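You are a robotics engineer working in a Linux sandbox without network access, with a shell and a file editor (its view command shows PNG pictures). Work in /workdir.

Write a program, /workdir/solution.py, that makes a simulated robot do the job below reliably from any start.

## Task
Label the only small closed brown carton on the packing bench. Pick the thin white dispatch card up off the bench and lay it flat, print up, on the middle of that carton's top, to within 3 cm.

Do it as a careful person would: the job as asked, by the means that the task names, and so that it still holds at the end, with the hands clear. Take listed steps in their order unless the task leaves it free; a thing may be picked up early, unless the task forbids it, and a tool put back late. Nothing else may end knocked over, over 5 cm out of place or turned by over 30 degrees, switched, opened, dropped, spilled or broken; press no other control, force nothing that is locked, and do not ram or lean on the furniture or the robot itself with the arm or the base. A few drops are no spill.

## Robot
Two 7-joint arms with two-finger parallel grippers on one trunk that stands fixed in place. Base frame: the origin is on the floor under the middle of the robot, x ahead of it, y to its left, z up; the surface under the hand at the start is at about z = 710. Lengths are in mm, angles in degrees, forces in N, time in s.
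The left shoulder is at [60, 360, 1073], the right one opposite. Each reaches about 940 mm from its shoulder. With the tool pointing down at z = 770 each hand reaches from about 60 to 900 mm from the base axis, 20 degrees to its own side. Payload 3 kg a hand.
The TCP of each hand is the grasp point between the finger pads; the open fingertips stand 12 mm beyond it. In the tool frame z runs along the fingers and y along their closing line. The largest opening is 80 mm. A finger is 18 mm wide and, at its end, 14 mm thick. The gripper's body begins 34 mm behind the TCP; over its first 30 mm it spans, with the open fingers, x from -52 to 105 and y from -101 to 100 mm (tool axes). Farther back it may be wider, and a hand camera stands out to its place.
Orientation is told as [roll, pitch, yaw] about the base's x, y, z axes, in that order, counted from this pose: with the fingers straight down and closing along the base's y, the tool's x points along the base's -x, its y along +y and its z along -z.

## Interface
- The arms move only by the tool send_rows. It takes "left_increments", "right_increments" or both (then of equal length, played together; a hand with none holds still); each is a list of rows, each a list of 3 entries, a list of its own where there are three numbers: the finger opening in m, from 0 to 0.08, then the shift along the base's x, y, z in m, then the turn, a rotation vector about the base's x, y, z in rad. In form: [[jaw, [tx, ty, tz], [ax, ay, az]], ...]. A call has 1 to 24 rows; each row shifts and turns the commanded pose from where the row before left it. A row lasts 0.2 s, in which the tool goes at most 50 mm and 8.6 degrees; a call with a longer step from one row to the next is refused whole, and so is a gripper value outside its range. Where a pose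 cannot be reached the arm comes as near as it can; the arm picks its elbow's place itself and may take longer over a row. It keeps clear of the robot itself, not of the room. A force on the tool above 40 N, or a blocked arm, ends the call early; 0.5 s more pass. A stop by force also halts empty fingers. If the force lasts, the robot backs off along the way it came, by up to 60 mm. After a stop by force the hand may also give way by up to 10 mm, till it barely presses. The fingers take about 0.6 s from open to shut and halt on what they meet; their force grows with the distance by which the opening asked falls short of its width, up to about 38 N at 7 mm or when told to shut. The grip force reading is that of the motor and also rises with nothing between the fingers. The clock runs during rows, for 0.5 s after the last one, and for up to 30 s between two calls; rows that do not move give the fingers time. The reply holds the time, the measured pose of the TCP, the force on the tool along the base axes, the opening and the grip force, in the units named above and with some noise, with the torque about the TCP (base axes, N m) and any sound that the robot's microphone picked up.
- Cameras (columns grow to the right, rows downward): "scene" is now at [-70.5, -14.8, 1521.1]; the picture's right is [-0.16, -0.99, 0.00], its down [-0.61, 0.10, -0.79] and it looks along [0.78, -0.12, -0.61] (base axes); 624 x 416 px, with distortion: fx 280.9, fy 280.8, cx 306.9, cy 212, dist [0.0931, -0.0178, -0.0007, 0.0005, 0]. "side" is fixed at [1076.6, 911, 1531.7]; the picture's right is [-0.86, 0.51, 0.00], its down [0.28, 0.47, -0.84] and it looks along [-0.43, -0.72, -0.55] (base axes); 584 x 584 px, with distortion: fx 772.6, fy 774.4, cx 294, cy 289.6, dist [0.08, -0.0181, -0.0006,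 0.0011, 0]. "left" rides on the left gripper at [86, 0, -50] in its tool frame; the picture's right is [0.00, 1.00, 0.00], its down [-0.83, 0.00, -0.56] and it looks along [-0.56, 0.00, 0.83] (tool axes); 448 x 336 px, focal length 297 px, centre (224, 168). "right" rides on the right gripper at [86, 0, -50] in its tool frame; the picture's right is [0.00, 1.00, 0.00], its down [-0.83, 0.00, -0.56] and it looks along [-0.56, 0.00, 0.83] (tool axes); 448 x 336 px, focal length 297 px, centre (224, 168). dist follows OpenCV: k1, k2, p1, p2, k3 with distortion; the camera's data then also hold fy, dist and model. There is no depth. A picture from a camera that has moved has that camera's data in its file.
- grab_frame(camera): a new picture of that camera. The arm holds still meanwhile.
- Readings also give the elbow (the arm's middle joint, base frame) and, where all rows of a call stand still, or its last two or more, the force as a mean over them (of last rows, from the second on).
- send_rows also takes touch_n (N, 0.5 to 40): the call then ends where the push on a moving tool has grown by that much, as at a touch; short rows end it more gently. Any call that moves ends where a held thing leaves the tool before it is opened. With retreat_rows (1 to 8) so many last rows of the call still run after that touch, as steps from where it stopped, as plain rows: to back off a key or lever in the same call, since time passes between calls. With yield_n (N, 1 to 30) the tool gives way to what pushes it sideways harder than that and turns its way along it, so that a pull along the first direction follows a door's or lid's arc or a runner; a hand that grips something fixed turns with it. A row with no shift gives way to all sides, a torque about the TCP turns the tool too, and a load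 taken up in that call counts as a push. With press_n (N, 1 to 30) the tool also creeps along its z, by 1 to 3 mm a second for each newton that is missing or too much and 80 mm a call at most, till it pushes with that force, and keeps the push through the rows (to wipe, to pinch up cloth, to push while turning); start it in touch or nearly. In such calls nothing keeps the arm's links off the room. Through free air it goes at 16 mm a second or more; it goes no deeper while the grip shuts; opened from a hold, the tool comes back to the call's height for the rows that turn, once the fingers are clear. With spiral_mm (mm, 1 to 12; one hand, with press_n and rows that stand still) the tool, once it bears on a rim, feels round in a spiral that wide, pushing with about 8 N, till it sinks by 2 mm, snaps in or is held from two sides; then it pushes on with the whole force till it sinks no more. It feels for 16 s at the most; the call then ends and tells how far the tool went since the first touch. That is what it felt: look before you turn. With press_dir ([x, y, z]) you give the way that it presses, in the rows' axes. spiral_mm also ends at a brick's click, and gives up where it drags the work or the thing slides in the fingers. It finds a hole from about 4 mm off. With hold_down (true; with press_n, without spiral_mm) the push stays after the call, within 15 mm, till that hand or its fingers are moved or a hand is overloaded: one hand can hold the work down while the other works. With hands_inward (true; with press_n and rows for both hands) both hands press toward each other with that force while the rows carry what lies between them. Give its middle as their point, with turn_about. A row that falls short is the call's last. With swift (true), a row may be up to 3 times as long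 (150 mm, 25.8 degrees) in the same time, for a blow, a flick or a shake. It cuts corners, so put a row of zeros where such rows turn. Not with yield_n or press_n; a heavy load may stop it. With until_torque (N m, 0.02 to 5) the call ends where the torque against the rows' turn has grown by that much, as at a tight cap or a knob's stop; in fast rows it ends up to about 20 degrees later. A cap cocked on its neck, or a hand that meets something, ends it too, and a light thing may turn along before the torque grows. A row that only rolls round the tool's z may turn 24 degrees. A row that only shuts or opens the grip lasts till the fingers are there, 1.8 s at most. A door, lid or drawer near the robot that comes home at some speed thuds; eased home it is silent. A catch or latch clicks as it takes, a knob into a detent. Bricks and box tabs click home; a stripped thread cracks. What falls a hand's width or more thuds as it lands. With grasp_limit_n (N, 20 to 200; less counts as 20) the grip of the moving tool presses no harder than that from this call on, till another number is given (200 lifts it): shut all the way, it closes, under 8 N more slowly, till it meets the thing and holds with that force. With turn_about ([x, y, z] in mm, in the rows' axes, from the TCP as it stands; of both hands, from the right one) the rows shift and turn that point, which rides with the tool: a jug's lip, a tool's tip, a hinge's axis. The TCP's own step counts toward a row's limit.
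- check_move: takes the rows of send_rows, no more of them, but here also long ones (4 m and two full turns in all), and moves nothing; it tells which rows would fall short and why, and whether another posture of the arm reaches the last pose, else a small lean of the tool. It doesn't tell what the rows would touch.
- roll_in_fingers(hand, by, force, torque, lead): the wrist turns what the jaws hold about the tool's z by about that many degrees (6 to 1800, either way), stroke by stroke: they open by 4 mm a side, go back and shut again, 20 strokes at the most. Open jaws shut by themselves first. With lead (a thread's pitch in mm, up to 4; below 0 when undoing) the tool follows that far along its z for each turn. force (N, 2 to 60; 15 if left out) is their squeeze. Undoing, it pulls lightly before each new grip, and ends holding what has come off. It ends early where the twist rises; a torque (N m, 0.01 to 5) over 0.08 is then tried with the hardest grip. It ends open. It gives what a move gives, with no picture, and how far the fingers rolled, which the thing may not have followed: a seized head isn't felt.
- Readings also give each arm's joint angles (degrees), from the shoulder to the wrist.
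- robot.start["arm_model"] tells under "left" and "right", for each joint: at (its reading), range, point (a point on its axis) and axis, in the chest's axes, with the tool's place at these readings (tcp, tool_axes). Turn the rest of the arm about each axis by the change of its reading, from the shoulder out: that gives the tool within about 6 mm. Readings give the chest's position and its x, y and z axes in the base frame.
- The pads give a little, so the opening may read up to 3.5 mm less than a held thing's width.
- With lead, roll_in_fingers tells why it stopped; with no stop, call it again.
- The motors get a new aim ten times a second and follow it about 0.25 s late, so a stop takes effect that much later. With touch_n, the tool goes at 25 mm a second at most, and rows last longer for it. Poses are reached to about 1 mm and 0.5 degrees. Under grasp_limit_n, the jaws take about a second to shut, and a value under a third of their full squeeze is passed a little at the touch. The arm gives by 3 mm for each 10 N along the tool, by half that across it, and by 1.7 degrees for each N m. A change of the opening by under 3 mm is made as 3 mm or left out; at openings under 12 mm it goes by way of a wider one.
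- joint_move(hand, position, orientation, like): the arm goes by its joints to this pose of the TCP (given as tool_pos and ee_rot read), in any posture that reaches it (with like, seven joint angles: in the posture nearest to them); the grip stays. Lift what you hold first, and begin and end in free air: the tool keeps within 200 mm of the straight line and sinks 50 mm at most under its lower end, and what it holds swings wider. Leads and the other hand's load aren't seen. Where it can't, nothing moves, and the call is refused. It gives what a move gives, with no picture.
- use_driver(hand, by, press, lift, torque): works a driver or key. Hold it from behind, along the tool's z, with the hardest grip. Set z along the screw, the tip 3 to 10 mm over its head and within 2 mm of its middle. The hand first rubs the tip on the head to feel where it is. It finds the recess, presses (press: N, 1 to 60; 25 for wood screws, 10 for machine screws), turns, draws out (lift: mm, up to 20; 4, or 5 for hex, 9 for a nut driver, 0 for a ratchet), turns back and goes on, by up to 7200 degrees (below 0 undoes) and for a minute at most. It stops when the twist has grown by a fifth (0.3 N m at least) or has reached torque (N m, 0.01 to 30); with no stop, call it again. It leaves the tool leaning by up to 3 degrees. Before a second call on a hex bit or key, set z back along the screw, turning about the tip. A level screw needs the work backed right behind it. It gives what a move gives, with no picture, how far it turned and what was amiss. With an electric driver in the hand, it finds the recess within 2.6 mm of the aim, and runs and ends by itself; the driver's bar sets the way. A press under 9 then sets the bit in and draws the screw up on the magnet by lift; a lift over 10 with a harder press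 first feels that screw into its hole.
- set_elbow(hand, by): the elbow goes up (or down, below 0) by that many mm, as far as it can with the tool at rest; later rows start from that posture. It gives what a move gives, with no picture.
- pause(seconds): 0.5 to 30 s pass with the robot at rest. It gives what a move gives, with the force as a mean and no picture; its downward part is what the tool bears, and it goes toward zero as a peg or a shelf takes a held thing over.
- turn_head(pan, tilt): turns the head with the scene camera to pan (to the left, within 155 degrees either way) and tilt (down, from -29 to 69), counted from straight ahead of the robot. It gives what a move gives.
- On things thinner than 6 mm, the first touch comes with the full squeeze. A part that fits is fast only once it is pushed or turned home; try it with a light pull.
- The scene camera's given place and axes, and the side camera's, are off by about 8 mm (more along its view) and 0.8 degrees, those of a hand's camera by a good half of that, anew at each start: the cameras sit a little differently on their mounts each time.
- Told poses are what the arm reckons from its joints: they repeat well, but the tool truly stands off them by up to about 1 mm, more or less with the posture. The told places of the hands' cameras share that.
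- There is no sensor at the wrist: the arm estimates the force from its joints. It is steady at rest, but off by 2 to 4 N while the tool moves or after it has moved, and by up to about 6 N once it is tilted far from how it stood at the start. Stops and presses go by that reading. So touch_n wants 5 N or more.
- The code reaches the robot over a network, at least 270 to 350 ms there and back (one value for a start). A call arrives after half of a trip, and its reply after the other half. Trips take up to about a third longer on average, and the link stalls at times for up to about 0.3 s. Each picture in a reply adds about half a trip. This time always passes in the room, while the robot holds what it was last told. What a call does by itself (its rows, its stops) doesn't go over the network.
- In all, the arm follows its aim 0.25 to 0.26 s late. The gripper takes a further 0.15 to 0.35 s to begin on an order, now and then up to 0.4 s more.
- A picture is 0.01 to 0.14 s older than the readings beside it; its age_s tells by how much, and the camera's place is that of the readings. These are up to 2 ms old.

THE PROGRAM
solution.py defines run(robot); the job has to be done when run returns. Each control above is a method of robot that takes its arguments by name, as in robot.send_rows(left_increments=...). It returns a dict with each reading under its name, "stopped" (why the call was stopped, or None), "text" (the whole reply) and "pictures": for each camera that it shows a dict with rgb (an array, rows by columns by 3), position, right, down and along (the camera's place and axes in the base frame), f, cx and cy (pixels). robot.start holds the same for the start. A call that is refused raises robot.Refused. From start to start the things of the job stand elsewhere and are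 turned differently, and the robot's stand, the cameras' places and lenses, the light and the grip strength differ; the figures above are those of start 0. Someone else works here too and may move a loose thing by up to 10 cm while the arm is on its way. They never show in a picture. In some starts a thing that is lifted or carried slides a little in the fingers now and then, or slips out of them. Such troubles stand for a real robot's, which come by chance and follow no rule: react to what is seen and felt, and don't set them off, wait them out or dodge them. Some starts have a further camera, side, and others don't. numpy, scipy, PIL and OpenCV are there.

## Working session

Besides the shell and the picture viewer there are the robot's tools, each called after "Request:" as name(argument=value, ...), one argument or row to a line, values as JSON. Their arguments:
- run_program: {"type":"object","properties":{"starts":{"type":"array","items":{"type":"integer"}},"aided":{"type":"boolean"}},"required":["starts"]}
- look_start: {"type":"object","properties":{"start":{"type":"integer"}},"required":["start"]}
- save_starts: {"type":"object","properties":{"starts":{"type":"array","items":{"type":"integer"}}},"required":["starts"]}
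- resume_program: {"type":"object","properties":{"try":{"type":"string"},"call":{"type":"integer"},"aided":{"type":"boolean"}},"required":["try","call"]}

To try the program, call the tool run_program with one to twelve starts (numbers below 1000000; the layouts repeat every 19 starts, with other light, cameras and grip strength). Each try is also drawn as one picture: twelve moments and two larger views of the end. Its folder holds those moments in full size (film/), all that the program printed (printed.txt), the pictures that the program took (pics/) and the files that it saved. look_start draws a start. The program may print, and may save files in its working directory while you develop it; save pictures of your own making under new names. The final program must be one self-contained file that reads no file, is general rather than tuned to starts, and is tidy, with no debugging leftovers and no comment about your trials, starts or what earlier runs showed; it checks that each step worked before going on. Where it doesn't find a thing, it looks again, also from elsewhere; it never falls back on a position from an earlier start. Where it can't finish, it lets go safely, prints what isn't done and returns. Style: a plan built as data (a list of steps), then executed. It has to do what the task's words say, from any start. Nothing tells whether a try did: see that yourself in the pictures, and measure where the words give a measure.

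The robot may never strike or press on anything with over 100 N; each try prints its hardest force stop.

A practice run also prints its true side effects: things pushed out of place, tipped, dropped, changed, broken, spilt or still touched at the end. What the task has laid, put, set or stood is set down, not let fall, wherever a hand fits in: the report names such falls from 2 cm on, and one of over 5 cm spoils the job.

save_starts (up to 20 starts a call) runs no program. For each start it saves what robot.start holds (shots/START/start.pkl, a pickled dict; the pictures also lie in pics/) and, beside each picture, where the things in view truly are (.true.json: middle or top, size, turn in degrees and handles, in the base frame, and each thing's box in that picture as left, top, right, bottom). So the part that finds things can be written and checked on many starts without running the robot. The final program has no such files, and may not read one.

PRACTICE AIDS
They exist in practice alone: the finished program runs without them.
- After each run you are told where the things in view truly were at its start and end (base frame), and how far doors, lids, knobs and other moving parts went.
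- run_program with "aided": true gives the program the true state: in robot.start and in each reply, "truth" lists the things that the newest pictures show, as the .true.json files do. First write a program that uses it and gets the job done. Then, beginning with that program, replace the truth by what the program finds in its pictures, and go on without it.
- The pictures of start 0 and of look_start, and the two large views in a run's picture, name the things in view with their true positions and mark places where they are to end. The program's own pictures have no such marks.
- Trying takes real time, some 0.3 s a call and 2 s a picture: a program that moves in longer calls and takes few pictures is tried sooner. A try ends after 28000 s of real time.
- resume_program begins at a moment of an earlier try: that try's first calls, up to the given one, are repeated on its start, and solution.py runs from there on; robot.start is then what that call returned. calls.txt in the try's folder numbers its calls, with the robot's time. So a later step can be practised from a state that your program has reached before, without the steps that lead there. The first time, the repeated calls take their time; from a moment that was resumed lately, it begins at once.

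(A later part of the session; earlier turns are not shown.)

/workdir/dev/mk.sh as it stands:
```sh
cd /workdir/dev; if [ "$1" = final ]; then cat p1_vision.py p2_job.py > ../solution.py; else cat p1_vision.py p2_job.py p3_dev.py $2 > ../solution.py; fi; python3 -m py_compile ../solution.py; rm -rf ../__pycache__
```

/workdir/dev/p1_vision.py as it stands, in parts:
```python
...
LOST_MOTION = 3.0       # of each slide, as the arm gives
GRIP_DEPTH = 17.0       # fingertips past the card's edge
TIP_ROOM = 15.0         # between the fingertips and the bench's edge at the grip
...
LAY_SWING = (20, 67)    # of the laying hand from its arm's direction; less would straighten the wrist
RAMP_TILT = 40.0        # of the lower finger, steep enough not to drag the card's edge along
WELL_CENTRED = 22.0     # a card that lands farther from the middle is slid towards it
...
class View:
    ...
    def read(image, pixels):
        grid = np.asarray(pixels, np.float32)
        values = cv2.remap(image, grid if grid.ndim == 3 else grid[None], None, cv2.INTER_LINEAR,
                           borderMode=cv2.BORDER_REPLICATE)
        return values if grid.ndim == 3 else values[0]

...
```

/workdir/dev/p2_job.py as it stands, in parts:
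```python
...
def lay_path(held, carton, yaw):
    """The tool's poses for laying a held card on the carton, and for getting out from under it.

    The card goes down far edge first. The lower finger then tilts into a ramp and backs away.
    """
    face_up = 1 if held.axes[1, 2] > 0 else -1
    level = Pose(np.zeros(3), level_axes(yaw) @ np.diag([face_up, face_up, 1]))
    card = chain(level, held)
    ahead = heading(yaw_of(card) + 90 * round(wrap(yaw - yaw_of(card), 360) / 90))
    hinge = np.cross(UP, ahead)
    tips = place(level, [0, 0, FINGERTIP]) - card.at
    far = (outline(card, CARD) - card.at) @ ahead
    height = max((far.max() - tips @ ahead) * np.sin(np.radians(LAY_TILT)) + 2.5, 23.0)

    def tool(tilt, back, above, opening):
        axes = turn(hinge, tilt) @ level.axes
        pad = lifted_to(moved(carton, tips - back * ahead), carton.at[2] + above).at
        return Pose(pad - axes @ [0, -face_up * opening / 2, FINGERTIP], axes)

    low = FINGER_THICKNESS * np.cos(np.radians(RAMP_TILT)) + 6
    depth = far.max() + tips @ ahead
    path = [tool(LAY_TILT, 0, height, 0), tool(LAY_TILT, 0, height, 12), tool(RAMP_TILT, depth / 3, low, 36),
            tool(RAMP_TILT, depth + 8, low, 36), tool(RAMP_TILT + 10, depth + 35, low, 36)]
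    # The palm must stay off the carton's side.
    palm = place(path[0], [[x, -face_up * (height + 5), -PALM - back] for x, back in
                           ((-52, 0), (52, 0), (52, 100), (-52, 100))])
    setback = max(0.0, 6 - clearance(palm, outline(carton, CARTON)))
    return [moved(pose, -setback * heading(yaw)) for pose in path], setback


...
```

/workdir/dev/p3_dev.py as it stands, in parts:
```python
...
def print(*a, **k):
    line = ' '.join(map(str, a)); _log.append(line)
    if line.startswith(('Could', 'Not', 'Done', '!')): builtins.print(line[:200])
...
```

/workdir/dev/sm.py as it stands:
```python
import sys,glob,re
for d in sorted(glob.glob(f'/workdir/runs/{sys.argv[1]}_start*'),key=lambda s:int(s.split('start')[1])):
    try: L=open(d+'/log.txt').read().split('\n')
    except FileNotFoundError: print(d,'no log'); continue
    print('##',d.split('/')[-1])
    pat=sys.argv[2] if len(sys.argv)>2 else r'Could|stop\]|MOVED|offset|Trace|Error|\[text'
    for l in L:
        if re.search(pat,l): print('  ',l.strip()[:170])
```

```bash
cd /workdir/dev; python3 sm.py 027 'LAY|MOVED|Could|stop\]'
```

```text
## 027_start108
   LAY down ahead -4 side 0 z [803.0, 831.0] tilt 15 tcp -50 z 830 jaw 0.0
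   LAY ramp0.00 ahead -4 side 0 z [801.0, 830.0] tilt 16 tcp -49 z 834 jaw 12.0
   LAY ramp0.25 ahead -5 side 1 z [801.0, 831.0] tilt 17 tcp -46 z 837 jaw 17.9
   LAY ramp0.50 ahead -8 side 1 z [801.0, 831.0] tilt 16 tcp -45 z 838 jaw 24.1
   LAY ramp0.75 ahead -10 side 1 z [801.0, 831.0] tilt 16 tcp -43 z 839 jaw 30.0
   LAY ramp1.00 ahead -13 side 2 z [801.0, 832.0] tilt 17 tcp -42 z 840 jaw 36.1
   LAY away0.33 ahead -18 side 1 z [801.0, 831.0] tilt 16 tcp -47 z 840 jaw 36.1
   LAY away0.67 ahead -23 side 1 z [801.0, 831.0] tilt 17 tcp -54 z 840 jaw 36.1
   LAY away1.00 ahead -27 side 1 z [801.0, 831.0] tilt 16 tcp -60 z 840 jaw 36.1
   LAY out ahead -33 side 1 z [801.0, 801.0] tilt 0 tcp -85 z 840 jaw 36.1
## 027_start109
   LAY down ahead -4 side -0 z [803.0, 832.0] tilt 15 tcp -49 z 830 jaw 0.0
   LAY ramp0.00 ahead -4 side -0 z [801.0, 832.0] tilt 17 tcp -48 z 835 jaw 12.0
   LAY ramp0.25 ahead -6 side -1 z [801.0, 832.0] tilt 17 tcp -46 z 837 jaw 18.0
   LAY ramp0.50 ahead -7 side -1 z [801.0, 832.0] tilt 17 tcp -43 z 838 jaw 24.0
   LAY ramp0.75 ahead -10 side 0 z [801.0, 832.0] tilt 17 tcp -43 z 839 jaw 30.0
   LAY ramp1.00 ahead -10 side -1 z [801.0, 831.0] tilt 16 tcp -40 z 839 jaw 36.0
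   LAY away0.33 ahead -14 side -1 z [801.0, 832.0] tilt 17 tcp -46 z 841 jaw 36.0
   LAY away0.67 ahead -17 side -1 z [801.0, 829.0] tilt 15 tcp -53 z 839 jaw 36.0
   LAY away1.00 ahead -18 side -0 z [801.0, 826.0] tilt 14 tcp -58 z 840 jaw 36.0
   LAY out ahead -19 side 0 z [801.0, 801.0] tilt 0 tcp -82 z 838 jaw 36.0
## 027_start112
   LAY down ahead -2 side -3 z [803.0, 831.0] tilt 15 tcp -48 z 829 jaw 0.0
   LAY ramp0.00 ahead -1 side -2 z [801.0, 832.0] tilt 17 tcp -45 z 836 jaw 12.2
   LAY ramp0.25 ahead -2 side -2 z [801.0, 830.0] tilt 16 tcp -44 z 836 jaw 18.1
   LAY ramp0.50 ahead -2 side -2 z [801.0, 831.0] tilt 16 tcp -42 z 838 jaw 24.1
   LAY ramp0.75 ahead 0 side -2 z [801.0, 829.0] tilt 15 tcp -40 z 838 jaw 30.0
   LAY ramp1.00 ahead 1 side -2 z [801.0, 827.0] tilt 14 tcp -38 z 840 jaw 36.3
   LAY away0.33 ahead -1 side -1 z [801.0, 823.0] tilt 12 tcp -45 z 840 jaw 36.3
   LAY away0.67 ahead -1 side -1 z [801.0, 820.0] tilt 10 tcp -50 z 840 jaw 36.3
   LAY away1.00 ahead -2 side -1 z [801.0, 801.0] tilt 0 tcp -57 z 840 jaw 36.3
   LAY out ahead -2 side -1 z [801.0, 801.0] tilt 0 tcp -81 z 840 jaw 36.3
## 027_start201
   LAY down ahead -4 side -1 z [803.0, 831.0] tilt 15 tcp -52 z 829 jaw 0.0
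   LAY ramp0.00 ahead -2 side -2 z [801.0, 832.0] tilt 17 tcp -49 z 836 jaw 12.0
   LAY ramp0.25 ahead -3 side -2 z [801.0, 831.0] tilt 16 tcp -47 z 838 jaw 18.0
   LAY ramp0.50 ahead -4 side -1 z [801.0, 829.0] tilt 15 tcp -46 z 837 jaw 24.0
   LAY ramp0.75 ahead -3 side -2 z [801.0, 828.0] tilt 15 tcp -44 z 839 jaw 30.0
   LAY ramp1.00 ahead -1 side -2 z [801.0, 825.0] tilt 13 tcp -42 z 839 jaw 36.0
   LAY away0.33 ahead -3 side -2 z [801.0, 822.0] tilt 12 tcp -48 z 840 jaw 36.0
   LAY away0.67 ahead -2 side -0 z [801.0, 801.0] tilt 0 tcp -55 z 840 jaw 36.0
   LAY away1.00 ahead -2 side -0 z [801.0, 801.0] tilt 0 tcp -60 z 840 jaw 36.0
   LAY out ahead -2 side -0 z [801.0, 801.0] tilt 0 tcp -84 z 839 jaw 36.0
## 027_start203
   LAY down ahead -3 side -1 z [803.0, 831.0] tilt 15 tcp -47 z 829 jaw 0.0
   LAY ramp0.00 ahead -2 side -0 z [801.0, 832.0] tilt 17 tcp -45 z 835 jaw 12.2
   LAY ramp0.25 ahead -4 side -1 z [801.0, 831.0] tilt 16 tcp -45 z 836 jaw 18.1
   LAY ramp0.50 ahead -5 side -0 z [801.0, 831.0] tilt 16 tcp -43 z 838 jaw 24.0
   LAY ramp0.75 ahead -7 side 0 z [801.0, 831.0] tilt 16 tcp -41 z 838 jaw 30.0
   LAY ramp1.00 ahead -9 side 1 z [801.0, 833.0] tilt 17 tcp -38 z 841 jaw 36.2
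   LAY away0.33 ahead -15 side 1 z [801.0, 830.0] tilt 16 tcp -46 z 839 jaw 36.2
   LAY away0.67 ahead -19 side 1 z [801.0, 830.0] tilt 16 tcp -52 z 840 jaw 36.2
   LAY away1.00 ahead -22 side -0 z [801.0, 829.0] tilt 15 tcp -59 z 840 jaw 36.2
   LAY out ahead -24 side 1 z [801.0, 801.0] tilt 0 tcp -82 z 840 jaw 36.2
## 027_start70011
   LAY down ahead -4 side -1 z [804.0, 832.0] tilt 15 tcp -47 z 830 jaw 0.0
   LAY ramp0.00 ahead -2 side -1 z [801.0, 833.0] tilt 17 tcp -45 z 836 jaw 11.9
   LAY ramp0.25 ahead -4 side -1 z [801.0, 830.0] tilt 16 tcp -44 z 836 jaw 18.0
   LAY ramp0.50 ahead -5 side -1 z [801.0, 831.0] tilt 16 tcp -42 z 838 jaw 24.1
   LAY ramp0.75 ahead -7 side -0 z [801.0, 831.0] tilt 16 tcp -41 z 839 jaw 29.9
   LAY ramp1.00 ahead -8 side -0 z [801.0, 832.0] tilt 17 tcp -38 z 840 jaw 36.0
   LAY away0.33 ahead -13 side 1 z [801.0, 831.0] tilt 16 tcp -46 z 840 jaw 36.0
   LAY away0.67 ahead -17 side 1 z [801.0, 830.0] tilt 16 tcp -50 z 840 jaw 36.0
   LAY away1.00 ahead -21 side 1 z [801.0, 828.0] tilt 15 tcp -58 z 840 jaw 36.0
   LAY out ahead -22 side 1 z [801.0, 801.0] tilt 0 tcp -81 z 839 jaw 36.0
```

```bash
cd /workdir/dev; sed -i 's/^RAMP_TILT = 40.0 /RAMP_TILT = 52.0 /' p1_vision.py; sed -i 's/tool(RAMP_TILT + 10, depth + 35/tool(RAMP_TILT + 4, depth + 35/' p2_job.py; sh mk.sh dev x_lay.py
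```

```text
(no output)
```

Request:
run_program(
  starts=[108,70011,109,203,113,112],
  aided=true,
)

```text
start 108: the program ran to its end; ended at 166 s after 106 calls; force stops 0; side effects: none; picture: runs/028_start108/film.png
truly, at the start (base frame, mm): dispatch card middle [610.0, -193.0, 710.0], turned -90.0 degrees; small carton middle [735.0, 78.0, 755.0], turned -160.0 degrees; packing carton front flap middle [920.0, 415.0, 870.0], turned to 6.0 degrees (shut -90.0, open 60.0)
truly, at the end (base frame, mm): dispatch card middle [744.0, 81.0, 801.0], turned -71.0 degrees; small carton middle [735.0, 78.0, 755.0], turned -160.0 degrees
truly, parts that move: packing carton front flap turns from -90 (shut) to 60 (open) degrees: 6 at the start, 6 to 6 on the way, 6 at the end; packing carton right flap turns from -90 (shut) to 60 (open) degrees: 5 at the start, 5 to 5 on the way, 5 at the end
Done: the card lies print up on the carton, 11 mm from its middle.

start 70011: the program ran to its end; ended at 161 s after 106 calls; force stops 0; side effects: none; picture: runs/028_start70011/film.png
truly, at the start (base frame, mm): dispatch card middle [679.0, -94.0, 710.0], turned -90.0 degrees; small carton middle [645.0, 304.0, 755.0], turned -135.0 degrees; packing carton front flap middle [870.0, 315.0, 870.0], turned to 6.0 degrees (shut -90.0, open 60.0); packing carton right flap middle [930.0, 230.0, 866.0], turned to 5.0 degrees (shut -90.0, open 60.0)
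truly, at the end (base frame, mm): dispatch card middle [634.0, 293.0, 801.0], turned -46.0 degrees; small carton middle [645.0, 304.0, 755.0], turned -135.0 degrees
truly, parts that move: packing carton front flap turns from -90 (shut) to 60 (open) degrees: 6 at the start, 6 to 6 on the way, 6 at the end; packing carton right flap turns from -90 (shut) to 60 (open) degrees: 5 at the start, 5 to 5 on the way, 5 at the end; packing carton left flap turns from -90 (shut) to 60 (open) degrees: 7 at the start, 7 to 7 on the way, 7 at the end; packing carton back flap turns from -90 (shut) to 60 (open) degrees: 4 at the start, 4 to 4 on the way, 4 at the end; parcel scale tare button slides from 0 (shut) to 2 (open) mm: -0 at the start, -0 to -0 on the way, -0 at the end
Done: the card lies print up on the carton, 15 mm from its middle.

start 109: the program ran to its end; ended at 169 s after 108 calls; force stops 0; side effects: none; picture: runs/028_start109/film.png
truly, at the start (base frame, mm): dispatch card middle [832.0, -200.0, 710.0], turned -90.0 degrees; small carton middle [878.0, 136.0, 755.0], turned -153.0 degrees
truly, at the end (base frame, mm): dispatch card middle [888.0, 141.0, 801.0], turned -65.0 degrees; small carton middle [878.0, 136.0, 755.0], turned -153.0 degrees
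truly, parts that move: packing carton right flap turns from -90 (shut) to 60 (open) degrees: 5 at the start, 5 to 5 on the way, 5 at the end; sheet end turns from -120 (shut) to 120 (open) degrees: 0 at the start, 0 to 0 on the way, 0 at the end; sheet end turns from -120 (shut) to 120 (open) degrees: -0 at the start, -0 to -0 on the way, -0 at the end; sheet end turns from -120 (shut) to 120 (open) degrees: 0 at the start, 0 to 0 on the way, 0 at the end; packing carton front flap turns from -90 (shut) to 60 (open) degrees: 6 at the start, 6 to 6 on the way, 6 at the end; packing carton back flap turns from -90 (shut) to 60 (open) degrees: 4 at the start, 4 to 4 on the way, 4 at the end; packing carton left flap turns from -90 (shut) to 60 (open) degrees: 7 at the start, 7 to 7 on the way, 7 at the end
Done: the card lies print up on the carton, 12 mm from its middle.

start 203: the program ran to its end; ended at 143 s after 95 calls; force stops 0; side effects: none; picture: runs/028_start203/film.png
truly, at the start (base frame, mm): dispatch card middle [610.0, -193.0, 710.0], turned -90.0 degrees; small carton middle [735.0, 78.0, 755.0], turned -160.0 degrees
truly, at the end (base frame, mm): dispatch card middle [721.0, 73.0, 801.0], turned -71.0 degrees; small carton middle [735.0, 78.0, 755.0], turned -160.0 degrees
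truly, parts that move: packing carton right flap turns from -90 (shut) to 60 (open) degrees: 5 at the start, 5 to 5 on the way, 5 at the end; packing carton front flap turns from -90 (shut) to 60 (open) degrees: 6 at the start, 6 to 6 on the way, 6 at the end
Done: the card lies print up on the carton, 13 mm from its middle.

start 113: the program ran to its end; ended at 156 s after 106 calls; force stops 0; side effects: none; picture: runs/028_start113/film.png
truly, at the start (base frame, mm): dispatch card middle [638.0, -175.0, 710.0], turned -90.0 degrees; small carton middle [597.0, 120.0, 755.0], turned 174.0 degrees
truly, at the end (base frame, mm): dispatch card middle [576.0, 124.0, 801.0], turned -95.0 degrees; small carton middle [597.0, 120.0, 755.0], turned 174.0 degrees
truly, parts that move: packing carton front flap turns from -90 (shut) to 60 (open) degrees: 6 at the start, 6 to 6 on the way, 6 at the end
Done: the card lies print up on the carton, 20 mm from its middle.

start 112: the program ran to its end; ended at 166 s after 108 calls; force stops 0; side effects: none; picture: runs/028_start112/film.png
truly, at the start (base frame, mm): dispatch card middle [700.0, -363.0, 710.0], turned -90.0 degrees; small carton middle [811.0, 26.0, 755.0], turned 78.0 degrees; packing carton front flap middle [920.0, 365.0, 870.0], turned to 6.0 degrees (shut -90.0, open 60.0); packing carton right flap middle [980.0, 280.0, 866.0], turned to 5.0 degrees (shut -90.0, open 60.0); packing carton middle [980.0, 365.0, 773.0], turned -90.0 degrees; packing carton back flap middle [1039.0, 365.0, 870.0], turned to 4.0 degrees (shut -90.0, open 60.0)
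truly, at the end (base frame, mm): dispatch card middle [822.0, 22.0, 801.0], turned -100.0 degrees; small carton middle [811.0, 26.0, 755.0], turned 78.0 degrees
truly, parts that move: packing carton front flap turns from -90 (shut) to 60 (open) degrees: 6 at the start, 6 to 6 on the way, 6 at the end; packing carton right flap turns from -90 (shut) to 60 (open) degrees: 5 at the start, 5 to 5 on the way, 5 at the end; packing carton back flap turns from -90 (shut) to 60 (open) degrees: 4 at the start, 4 to 4 on the way, 4 at the end
Done: the card lies print up on the carton, 12 mm from its middle.
```

```bash
cd /workdir/dev; python3 sm.py 028 'LAY|MOVED|Could|stop\]|check\]'; cat > jj.py <<'E'
import glob,re,sys,numpy as np
for f in sorted(glob.glob(f'/workdir/runs/{sys.argv[1]}_start*/log.txt')):
    t=open(f).read()
    if '== lay' not in t: continue
    L=[eval('['+l.split(' ',5)[5].replace('] [','],[')+']') for l in t[t.index('== lay'):].split('\n') if '[left]' in l]
    J=np.array([l[1] for l in L]); print(f.split('/')[-2],L[0][0],'j6',J[:,5].round(0).astype(int).tolist(),'j5',J[:,4].min(),J[:,4].max(),'elbow z',min(l[2][2] for l in L),'end z',L[-1][0][2])
E
python3 jj.py 028
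```

```text
## 028_start108
   LAY down ahead -3 side -1 z [803.0, 831.0] tilt 15 tcp -50 z 830 jaw 0.0
   LAY ramp0.00 ahead -3 side 0 z [801.0, 831.0] tilt 17 tcp -49 z 835 jaw 12.0
   LAY ramp0.25 ahead -4 side -1 z [801.0, 831.0] tilt 16 tcp -46 z 837 jaw 17.9
   LAY ramp0.50 ahead -1 side -1 z [801.0, 828.0] tilt 15 tcp -43 z 836 jaw 24.1
   LAY ramp0.75 ahead 3 side -0 z [801.0, 825.0] tilt 13 tcp -40 z 837 jaw 30.0
   LAY ramp1.00 ahead 9 side -0 z [801.0, 801.0] tilt 0 tcp -37 z 837 jaw 36.1
   LAY away0.33 ahead 9 side -0 z [801.0, 801.0] tilt 0 tcp -43 z 837 jaw 36.1
   LAY away0.67 ahead 9 side -0 z [801.0, 801.0] tilt 0 tcp -49 z 836 jaw 36.1
   LAY away1.00 ahead 9 side -0 z [801.0, 801.0] tilt 0 tcp -55 z 837 jaw 36.1
   LAY out ahead 9 side -0 z [801.0, 801.0] tilt 0 tcp -81 z 836 jaw 36.1
## 028_start109
   LAY down ahead -3 side 0 z [803.0, 832.0] tilt 15 tcp -49 z 830 jaw 0.0
   LAY ramp0.00 ahead -3 side 0 z [801.0, 832.0] tilt 17 tcp -47 z 836 jaw 12.0
   LAY ramp0.25 ahead -3 side 0 z [801.0, 830.0] tilt 16 tcp -44 z 836 jaw 18.0
   LAY ramp0.50 ahead -1 side -0 z [801.0, 829.0] tilt 15 tcp -42 z 836 jaw 24.0
   LAY ramp0.75 ahead 1 side -2 z [801.0, 827.0] tilt 14 tcp -38 z 836 jaw 30.0
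   LAY ramp1.00 ahead 11 side 0 z [801.0, 801.0] tilt 0 tcp -35 z 837 jaw 36.0
   LAY away0.33 ahead 11 side 0 z [801.0, 801.0] tilt 0 tcp -42 z 836 jaw 36.0
   LAY away0.67 ahead 11 side 0 z [801.0, 801.0] tilt 0 tcp -48 z 838 jaw 36.0
   LAY away1.00 ahead 11 side 0 z [801.0, 801.0] tilt 0 tcp -53 z 836 jaw 36.0
   LAY out ahead 11 side 0 z [801.0, 801.0] tilt 0 tcp -81 z 836 jaw 36.0
## 028_start112
   LAY down ahead -2 side -2 z [804.0, 832.0] tilt 15 tcp -47 z 830 jaw 0.0
   LAY ramp0.00 ahead -2 side -3 z [801.0, 832.0] tilt 17 tcp -47 z 835 jaw 12.2
   LAY ramp0.25 ahead -1 side -2 z [801.0, 830.0] tilt 16 tcp -44 z 836 jaw 18.1
   LAY ramp0.50 ahead 1 side -2 z [801.0, 829.0] tilt 15 tcp -40 z 836 jaw 24.1
   LAY ramp0.75 ahead 3 side -3 z [801.0, 826.0] tilt 14 tcp -38 z 836 jaw 30.0
   LAY ramp1.00 ahead 7 side -3 z [801.0, 821.0] tilt 11 tcp -35 z 837 jaw 36.3
   LAY away0.33 ahead 11 side -4 z [801.0, 801.0] tilt 0 tcp -41 z 836 jaw 36.3
   LAY away0.67 ahead 11 side -4 z [801.0, 801.0] tilt 0 tcp -48 z 838 jaw 36.3
   LAY away1.00 ahead 11 side -4 z [801.0, 801.0] tilt 0 tcp -54 z 836 jaw 36.3
   LAY out ahead 11 side -4 z [801.0, 801.0] tilt 0 tcp -79 z 836 jaw 36.3
## 028_start113
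   LAY down ahead -3 side -0 z [803.0, 832.0] tilt 15 tcp -49 z 830 jaw 0.0
   LAY ramp0.00 ahead -3 side -0 z [801.0, 831.0] tilt 16 tcp -48 z 835 jaw 12.0
   LAY ramp0.25 ahead -6 side -0 z [801.0, 832.0] tilt 17 tcp -45 z 837 jaw 17.9
   LAY ramp0.50 ahead -8 side 1 z [801.0, 831.0] tilt 17 tcp -42 z 836 jaw 24.1
   LAY ramp0.75 ahead -9 side 1 z [801.0, 832.0] tilt 17 tcp -39 z 837 jaw 30.0
   LAY ramp1.00 ahead -10 side 1 z [801.0, 832.0] tilt 17 tcp -36 z 836 jaw 36.1
   LAY away0.33 ahead -14 side 2 z [801.0, 832.0] tilt 17 tcp -42 z 837 jaw 36.1
   LAY away0.67 ahead -19 side 2 z [801.0, 832.0] tilt 17 tcp -49 z 836 jaw 36.1
   LAY away1.00 ahead -22 side 4 z [801.0, 832.0] tilt 16 tcp -56 z 837 jaw 36.1
   LAY out ahead -21 side 4 z [801.0, 801.0] tilt 0 tcp -81 z 836 jaw 36.1
## 028_start203
   LAY down ahead -3 side -1 z [803.0, 831.0] tilt 15 tcp -48 z 829 jaw 0.0
   LAY ramp0.00 ahead -3 side -1 z [801.0, 832.0] tilt 17 tcp -47 z 836 jaw 12.2
   LAY ramp0.25 ahead -3 side -1 z [801.0, 830.0] tilt 16 tcp -43 z 835 jaw 18.1
   LAY ramp0.50 ahead -5 side -0 z [801.0, 831.0] tilt 16 tcp -41 z 837 jaw 24.0
   LAY ramp0.75 ahead -6 side 0 z [801.0, 831.0] tilt 16 tcp -37 z 836 jaw 30.0
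   LAY ramp1.00 ahead -9 side -0 z [801.0, 832.0] tilt 17 tcp -36 z 837 jaw 36.2
   LAY away0.33 ahead -13 side 0 z [801.0, 831.0] tilt 17 tcp -42 z 837 jaw 36.2
   LAY away0.67 ahead -17 side -0 z [801.0, 831.0] tilt 16 tcp -48 z 836 jaw 36.2
   LAY away1.00 ahead -18 side -1 z [801.0, 827.0] tilt 14 tcp -54 z 837 jaw 36.2
   LAY out ahead -15 side 0 z [801.0, 801.0] tilt 0 tcp -80 z 837 jaw 36.2
## 028_start70011
   LAY down ahead -2 side -1 z [804.0, 832.0] tilt 15 tcp -47 z 830 jaw 0.0
   LAY ramp0.00 ahead -3 side 0 z [801.0, 830.0] tilt 16 tcp -46 z 834 jaw 11.9
   LAY ramp0.25 ahead -2 side -1 z [801.0, 831.0] tilt 17 tcp -42 z 836 jaw 18.0
   LAY ramp0.50 ahead -4 side -1 z [801.0, 830.0] tilt 16 tcp -40 z 836 jaw 24.1
   LAY ramp0.75 ahead -5 side -1 z [801.0, 831.0] tilt 16 tcp -37 z 836 jaw 29.9
   LAY ramp1.00 ahead -6 side -1 z [801.0, 832.0] tilt 17 tcp -34 z 836 jaw 36.0
   LAY away0.33 ahead -11 side -1 z [801.0, 831.0] tilt 16 tcp -41 z 836 jaw 36.0
   LAY away0.67 ahead -15 side -0 z [801.0, 830.0] tilt 16 tcp -47 z 836 jaw 36.0
   LAY away1.00 ahead -18 side -0 z [801.0, 828.0] tilt 15 tcp -54 z 837 jaw 36.0
   LAY out ahead -16 side 0 z [801.0, 801.0] tilt 0 tcp -78 z 836 jaw 36.0
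028_start108 [687.8, 63.0, 840.4] j6 [51, 51, 50, 42, 34, 28, 26, 26, 26, 26, 27, 36] j5 -105.9 -50.5 elbow z 1237.8 end z 974.4
028_start109 [835.0, 114.9, 842.2] j6 [42, 41, 41, 36, 33, 33, 36, 36, 36, 35, 36, 45] j5 -94.7 -47.5 elbow z 1152.9 end z 974.1
028_start112 [763.4, 23.8, 841.8] j6 [36, 36, 36, 24, 16, 15, 21, 21, 21, 20, 21, 30] j5 -132.4 -51.6 elbow z 1200.1 end z 974.9
028_start113 [548.8, 121.6, 840.6] j6 [58, 58, 58, 45, 32, 18, 5, 6, 7, 8, 5, 18] j5 -140.4 -67.9 elbow z 1316.9 end z 974.8
028_start203 [690.1, 62.6, 841.9] j6 [48, 48, 48, 39, 32, 27, 26, 25, 25, 26, 26, 36] j5 -103.8 -49.1 elbow z 1232.9 end z 974.1
028_start70011 [611.7, 270.4, 841.4] j6 [46, 45, 45, 38, 31, 24, 20, 20, 21, 21, 21, 38] j5 -85.8 -50.2 elbow z 1258.1 end z 975.1
```

```bash
cd /workdir/dev; sed -i 's/^RAMP_TILT = 52.0 /RAMP_TILT = 40.0 /; s/^GRIP_DEPTH = 17.0/GRIP_DEPTH = 13.0/' p1_vision.py; sed -i 's/tool(RAMP_TILT + 4, depth + 35/tool(RAMP_TILT + 10, depth + 35/' p2_job.py; sh mk.sh dev x_lay.py
```

```text
(no output)
```

Request:
run_program(
  starts=[108,70011,109,203,113,213],
  aided=true,
)

```text
start 108: the program ran to its end; ended at 148 s after 95 calls; force stops 0; side effects: none; picture: runs/029_start108/film.png
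truly, at the start (base frame, mm): dispatch card middle [610.0, -193.0, 710.0], turned -90.0 degrees; small carton middle [735.0, 78.0, 755.0], turned -160.0 degrees; packing carton front flap middle [920.0, 415.0, 870.0], turned to 6.0 degrees (shut -90.0, open 60.0)
truly, at the end (base frame, mm): dispatch card middle [736.0, 81.0, 801.0], turned -71.0 degrees; small carton middle [735.0, 78.0, 755.0], turned -160.0 degrees
truly, parts that move: packing carton front flap turns from -90 (shut) to 60 (open) degrees: 6 at the start, 6 to 6 on the way, 6 at the end; packing carton right flap turns from -90 (shut) to 60 (open) degrees: 5 at the start, 5 to 5 on the way, 5 at the end
Done: the card lies print up on the carton, 5 mm from its middle.

start 70011: the program ran to its end; ended at 162 s after 106 calls; force stops 0; side effects: none; picture: runs/029_start70011/film.png
truly, at the start (base frame, mm): dispatch card middle [679.0, -94.0, 710.0], turned -90.0 degrees; small carton middle [645.0, 304.0, 755.0], turned -135.0 degrees; packing carton front flap middle [870.0, 315.0, 870.0], turned to 6.0 degrees (shut -90.0, open 60.0); packing carton right flap middle [930.0, 230.0, 866.0], turned to 5.0 degrees (shut -90.0, open 60.0)
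truly, at the end (base frame, mm): dispatch card middle [649.0, 308.0, 801.0], turned -47.0 degrees; small carton middle [645.0, 304.0, 755.0], turned -135.0 degrees
truly, parts that move: packing carton front flap turns from -90 (shut) to 60 (open) degrees: 6 at the start, 6 to 6 on the way, 6 at the end; packing carton right flap turns from -90 (shut) to 60 (open) degrees: 5 at the start, 5 to 5 on the way, 5 at the end; packing carton left flap turns from -90 (shut) to 60 (open) degrees: 7 at the start, 7 to 7 on the way, 7 at the end; packing carton back flap turns from -90 (shut) to 60 (open) degrees: 4 at the start, 4 to 4 on the way, 4 at the end; parcel scale tare button slides from 0 (shut) to 2 (open) mm: -0 at the start, -0 to -0 on the way, -0 at the end
Done: the card lies print up on the carton, 6 mm from its middle.

start 109: the program ran to its end; ended at 169 s after 108 calls; force stops 0; side effects: none; picture: runs/029_start109/film.png
truly, at the start (base frame, mm): dispatch card middle [832.0, -200.0, 710.0], turned -90.0 degrees; small carton middle [878.0, 136.0, 755.0], turned -153.0 degrees
truly, at the end (base frame, mm): dispatch card middle [878.0, 135.0, 801.0], turned -64.0 degrees; small carton middle [878.0, 136.0, 755.0], turned -153.0 degrees
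truly, parts that move: packing carton right flap turns from -90 (shut) to 60 (open) degrees: 5 at the start, 5 to 5 on the way, 5 at the end; sheet end turns from -120 (shut) to 120 (open) degrees: 0 at the start, 0 to 0 on the way, 0 at the end; sheet end turns from -120 (shut) to 120 (open) degrees: -0 at the start, -0 to -0 on the way, -0 at the end; sheet end turns from -120 (shut) to 120 (open) degrees: 0 at the start, 0 to 0 on the way, 0 at the end; packing carton front flap turns from -90 (shut) to 60 (open) degrees: 6 at the start, 6 to 6 on the way, 6 at the end; packing carton back flap turns from -90 (shut) to 60 (open) degrees: 4 at the start, 4 to 4 on the way, 4 at the end; packing carton left flap turns from -90 (shut) to 60 (open) degrees: 7 at the start, 7 to 7 on the way, 7 at the end
Done: the card lies print up on the carton, 1 mm from its middle.

start 203: the program ran to its end; ended at 156 s after 106 calls; force stops 0; side effects: none; picture: runs/029_start203/film.png
truly, at the start (base frame, mm): dispatch card middle [610.0, -193.0, 710.0], turned -90.0 degrees; small carton middle [735.0, 78.0, 755.0], turned -160.0 degrees
truly, at the end (base frame, mm): dispatch card middle [735.0, 78.0, 801.0], turned -70.0 degrees; small carton middle [735.0, 78.0, 755.0], turned -160.0 degrees
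truly, parts that move: packing carton right flap turns from -90 (shut) to 60 (open) degrees: 5 at the start, 5 to 5 on the way, 5 at the end; packing carton front flap turns from -90 (shut) to 60 (open) degrees: 6 at the start, 6 to 6 on the way, 6 at the end
Done: the card lies print up on the carton, 1 mm from its middle.

start 113: the program ran to its end; ended at 141 s after 95 calls; force stops 0; side effects: none; picture: runs/029_start113/film.png
truly, at the start (base frame, mm): dispatch card middle [638.0, -175.0, 710.0], turned -90.0 degrees; small carton middle [597.0, 120.0, 755.0], turned 174.0 degrees
truly, at the end (base frame, mm): dispatch card middle [596.0, 119.0, 801.0], turned -95.0 degrees; small carton middle [597.0, 120.0, 755.0], turned 174.0 degrees
truly, parts that move: packing carton front flap turns from -90 (shut) to 60 (open) degrees: 6 at the start, 6 to 6 on the way, 6 at the end
Done: the card lies print up on the carton, 0 mm from its middle.

start 213: the program ran to its end; ended at 140 s after 95 calls; force stops 0; side effects: none; picture: runs/029_start213/film.png
truly, at the start (base frame, mm): dispatch card middle [582.0, 82.0, 710.0], turned -90.0 degrees; small carton middle [802.0, 150.0, 755.0], turned -26.0 degrees
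truly, at the end (base frame, mm): dispatch card middle [801.0, 152.0, 801.0], turned -114.0 degrees; small carton middle [802.0, 150.0, 755.0], turned -26.0 degrees
truly, parts that move: packing carton right flap turns from -90 (shut) to 60 (open) degrees: 5 at the start, 5 to 5 on the way, 5 at the end; packing carton front flap turns from -90 (shut) to 60 (open) degrees: 6 at the start, 6 to 6 on the way, 6 at the end; packing carton back flap turns from -90 (shut) to 60 (open) degrees: 4 at the start, 4 to 4 on the way, 4 at the end; packing carton left flap turns from -90 (shut) to 60 (open) degrees: 7 at the start, 7 to 7 on the way, 7 at the end
Done: the card lies print up on the carton, 4 mm from its middle.
```

```bash
cd /workdir/dev; python3 sm.py 029 'LAY|MOVED|Could|stop\]|check\]'; python3 jj.py 029; grep -h "tilt 1[0-9] \|935.0" ../runs/029_start*/log.txt | grep "  card"
```

```text
## 029_start108
   LAY down ahead -4 side 0 z [802.0, 831.0] tilt 15 tcp -53 z 830 jaw 0.0
   LAY ramp0.00 ahead -4 side 0 z [801.0, 832.0] tilt 17 tcp -52 z 837 jaw 12.0
   LAY ramp0.25 ahead -4 side 0 z [801.0, 830.0] tilt 16 tcp -49 z 837 jaw 17.9
   LAY ramp0.50 ahead -5 side 1 z [801.0, 829.0] tilt 15 tcp -48 z 838 jaw 24.1
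   LAY ramp0.75 ahead -2 side 2 z [801.0, 826.0] tilt 14 tcp -46 z 839 jaw 30.0
   LAY ramp1.00 ahead 1 side 2 z [801.0, 822.0] tilt 11 tcp -44 z 839 jaw 36.1
   LAY away0.33 ahead 2 side 2 z [801.0, 801.0] tilt 0 tcp -48 z 840 jaw 36.1
   LAY away0.67 ahead 2 side 2 z [801.0, 801.0] tilt 0 tcp -54 z 840 jaw 36.1
   LAY away1.00 ahead 2 side 2 z [801.0, 801.0] tilt 0 tcp -60 z 840 jaw 36.1
   LAY out ahead 2 side 2 z [801.0, 801.0] tilt 0 tcp -83 z 839 jaw 36.1
## 029_start109
   LAY down ahead -4 side -1 z [804.0, 832.0] tilt 15 tcp -53 z 831 jaw 0.0
   LAY ramp0.00 ahead -4 side -1 z [801.0, 832.0] tilt 17 tcp -51 z 836 jaw 12.0
   LAY ramp0.25 ahead -4 side -1 z [801.0, 830.0] tilt 16 tcp -49 z 838 jaw 18.0
   LAY ramp0.50 ahead -4 side -1 z [801.0, 828.0] tilt 15 tcp -47 z 838 jaw 24.0
   LAY ramp0.75 ahead -2 side -1 z [801.0, 826.0] tilt 14 tcp -45 z 839 jaw 30.0
   LAY ramp1.00 ahead -0 side -1 z [801.0, 824.0] tilt 13 tcp -44 z 841 jaw 36.0
   LAY away0.33 ahead -0 side -1 z [801.0, 820.0] tilt 10 tcp -48 z 839 jaw 36.0
   LAY away0.67 ahead -0 side -1 z [801.0, 801.0] tilt 0 tcp -53 z 840 jaw 36.0
   LAY away1.00 ahead -0 side -1 z [801.0, 801.0] tilt 0 tcp -59 z 840 jaw 36.0
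   LAY out ahead -0 side -1 z [801.0, 801.0] tilt 0 tcp -83 z 840 jaw 36.0
## 029_start113
   LAY down ahead -2 side -1 z [803.0, 832.0] tilt 15 tcp -51 z 831 jaw 0.0
   LAY ramp0.00 ahead -3 side -1 z [801.0, 831.0] tilt 16 tcp -50 z 836 jaw 12.0
   LAY ramp0.25 ahead -5 side -1 z [801.0, 831.0] tilt 16 tcp -49 z 838 jaw 17.9
   LAY ramp0.50 ahead -5 side -1 z [801.0, 830.0] tilt 16 tcp -45 z 838 jaw 24.1
   LAY ramp0.75 ahead -4 side -1 z [801.0, 828.0] tilt 15 tcp -44 z 839 jaw 30.0
   LAY ramp1.00 ahead -1 side -1 z [801.0, 825.0] tilt 13 tcp -42 z 840 jaw 36.1
   LAY away0.33 ahead -1 side -2 z [801.0, 820.0] tilt 10 tcp -48 z 840 jaw 36.1
   LAY away0.67 ahead -1 side -1 z [801.0, 801.0] tilt 0 tcp -54 z 840 jaw 36.1
   LAY away1.00 ahead -1 side -1 z [801.0, 801.0] tilt 0 tcp -60 z 840 jaw 36.1
   LAY out ahead -1 side -1 z [801.0, 801.0] tilt 0 tcp -83 z 839 jaw 36.1
## 029_start203
   LAY down ahead -3 side -1 z [803.0, 831.0] tilt 15 tcp -51 z 830 jaw 0.0
   LAY ramp0.00 ahead -3 side -1 z [801.0, 831.0] tilt 17 tcp -50 z 836 jaw 11.9
   LAY ramp0.25 ahead -4 side -1 z [801.0, 831.0] tilt 16 tcp -48 z 838 jaw 18.1
   LAY ramp0.50 ahead -3 side -1 z [801.0, 829.0] tilt 15 tcp -46 z 838 jaw 24.0
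   LAY ramp0.75 ahead -2 side -0 z [801.0, 828.0] tilt 15 tcp -44 z 839 jaw 30.0
   LAY ramp1.00 ahead 1 side -0 z [801.0, 824.0] tilt 13 tcp -42 z 840 jaw 35.9
   LAY away0.33 ahead 0 side 0 z [801.0, 821.0] tilt 11 tcp -47 z 840 jaw 35.9
   LAY away0.67 ahead 0 side 0 z [801.0, 801.0] tilt 0 tcp -53 z 840 jaw 35.9
   LAY away1.00 ahead 0 side 0 z [801.0, 801.0] tilt 0 tcp -59 z 840 jaw 35.9
   LAY out ahead 0 side 0 z [801.0, 801.0] tilt 0 tcp -83 z 840 jaw 35.9
## 029_start213
   LAY down ahead -3 side 0 z [802.0, 831.0] tilt 15 tcp -57 z 831 jaw 0.0
   LAY ramp0.00 ahead -2 side -1 z [801.0, 832.0] tilt 17 tcp -55 z 837 jaw 12.0
   LAY ramp0.25 ahead -4 side 0 z [801.0, 830.0] tilt 16 tcp -55 z 837 jaw 17.9
   LAY ramp0.50 ahead -2 side 1 z [801.0, 829.0] tilt 15 tcp -51 z 838 jaw 23.9
   LAY ramp0.75 ahead -2 side 1 z [801.0, 827.0] tilt 14 tcp -49 z 838 jaw 29.9
   LAY ramp1.00 ahead 0 side 2 z [801.0, 826.0] tilt 14 tcp -47 z 839 jaw 35.9
   LAY away0.33 ahead 0 side 2 z [801.0, 823.0] tilt 12 tcp -52 z 840 jaw 35.9
   LAY away0.67 ahead -1 side 2 z [801.0, 817.0] tilt 9 tcp -57 z 839 jaw 35.9
   LAY away1.00 ahead -1 side 2 z [801.0, 801.0] tilt 0 tcp -61 z 840 jaw 35.9
   LAY out ahead -1 side 2 z [801.0, 801.0] tilt 0 tcp -83 z 838 jaw 35.9
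## 029_start70011
   LAY down ahead -1 side -1 z [804.0, 832.0] tilt 15 tcp -49 z 831 jaw 0.0
   LAY ramp0.00 ahead -2 side -1 z [801.0, 832.0] tilt 17 tcp -49 z 836 jaw 11.9
   LAY ramp0.25 ahead -2 side -1 z [801.0, 830.0] tilt 16 tcp -46 z 837 jaw 18.0
   LAY ramp0.50 ahead -2 side -1 z [801.0, 830.0] tilt 16 tcp -44 z 838 jaw 24.1
   LAY ramp0.75 ahead -1 side -1 z [801.0, 828.0] tilt 15 tcp -43 z 839 jaw 29.9
   LAY ramp1.00 ahead 1 side -1 z [801.0, 825.0] tilt 13 tcp -40 z 840 jaw 36.0
   LAY away0.33 ahead 4 side -1 z [800.0, 819.0] tilt 10 tcp -45 z 840 jaw 36.0
   LAY away0.67 ahead 6 side 0 z [801.0, 801.0] tilt 0 tcp -52 z 840 jaw 36.0
   LAY away1.00 ahead 6 side 0 z [801.0, 801.0] tilt 0 tcp -58 z 840 jaw 36.0
   LAY out ahead 6 side 0 z [801.0, 801.0] tilt 0 tcp -80 z 839 jaw 36.0
029_start108 [685.6, 59.4, 842.9] j6 [49, 49, 48, 43, 37, 32, 28, 28, 29, 29, 26, 34] j5 -104.2 -58.3 elbow z 1236.0 end z 974.1
029_start109 [829.8, 113.2, 842.3] j6 [42, 42, 41, 37, 34, 32, 32, 32, 32, 32, 33, 41] j5 -94.6 -54.0 elbow z 1156.0 end z 974.6
029_start113 [545.8, 122.6, 841.8] j6 [56, 57, 56, 48, 38, 29, 20, 20, 20, 21, 10, 16] j5 -145.9 -91.5 elbow z 1314.9 end z 974.7
029_start203 [687.0, 60.1, 842.3] j6 [51, 51, 51, 44, 39, 34, 30, 30, 31, 31, 28, 35] j5 -105.6 -59.7 elbow z 1238.0 end z 974.8
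029_start213 [746.2, 146.8, 843.5] j6 [31, 32, 31, 22, 14, 4, -9, -7, -7, -5, -22, -33] j5 -137.8 -117.0 elbow z 1159.0 end z 975.0
029_start70011 [608.9, 268.2, 842.3] j6 [45, 45, 46, 40, 35, 30, 25, 25, 26, 27, 22, 39] j5 -88.4 -60.8 elbow z 1262.0 end z 975.1
   card 65 true [730.0, 77.0, 921.0] -70.0 tilt 15 err 1.1 -1.8 -0.7 yaw -0.1 1.00 ink 0.071
   card 67 true [732.0, 77.0, 830.0] -70.0 tilt 15 err 1.2 -1.2 -1.0 yaw -0.3 0.99 ink 0.059
   card 72 true [606.0, -200.0, 935.0] -90.0 tilt 0 err 1.0 -0.1 -0.9 yaw 0.1 0.97 ink 0.112
   card 78 true [874.0, 134.0, 921.0] -65.0 tilt 15 err 2.1 0.0 -0.9 yaw -0.7 0.79 ink 0.052
   card 80 true [874.0, 134.0, 829.0] -65.0 tilt 15 err 1.7 0.4 -0.5 yaw -0.1 0.76 ink 0.043
   card 59 true [605.0, -174.0, 935.0] -90.0 tilt 0 err 0.1 -0.3 -0.8 yaw 0.3 0.96 ink 0.142
   card 65 true [594.0, 118.0, 922.0] -95.0 tilt 15 err -1.0 -0.2 -0.6 yaw 0.5 0.98 ink 0.149
   card 67 true [595.0, 120.0, 829.0] -95.0 tilt 15 err -0.9 -0.6 -1.0 yaw 0.5 0.99 ink 0.152
   card 76 true [731.0, 75.0, 921.0] -71.0 tilt 15 err 1.0 -0.2 -1.0 yaw -0.0 0.96 ink 0.105
   card 78 true [733.0, 76.0, 829.0] -71.0 tilt 15 err 0.7 0.2 -0.6 yaw -0.1 0.99 ink 0.090
   card 59 true [552.0, 82.0, 935.0] -90.0 tilt 0 err 1.2 1.1 -0.5 yaw 0.4 0.95 ink 0.096
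   card 65 true [799.0, 149.0, 921.0] -111.0 tilt 15 err 0.6 -1.1 -0.6 yaw 1.9 0.86 ink 0.100
   card 67 true [801.0, 150.0, 829.0] -112.0 tilt 15 err 0.7 -0.1 0.1 yaw 2.1 0.90 ink 0.092
   card 70 true [554.0, -95.0, 935.0] -90.0 tilt 0 err 1.4 1.4 0.1 yaw 0.6 0.96 ink 0.114
   card 76 true [644.0, 302.0, 923.0] -46.0 tilt 15 err 1.2 1.9 -1.0 yaw -0.8 0.84 ink 0.067
   card 78 true [644.0, 301.0, 829.0] -46.0 tilt 15 err 0.3 1.3 -0.6 yaw -0.2 0.84 ink 0.058
```

```bash
cd /workdir/dev; sh mk.sh dev
```

```text
(no output)
```

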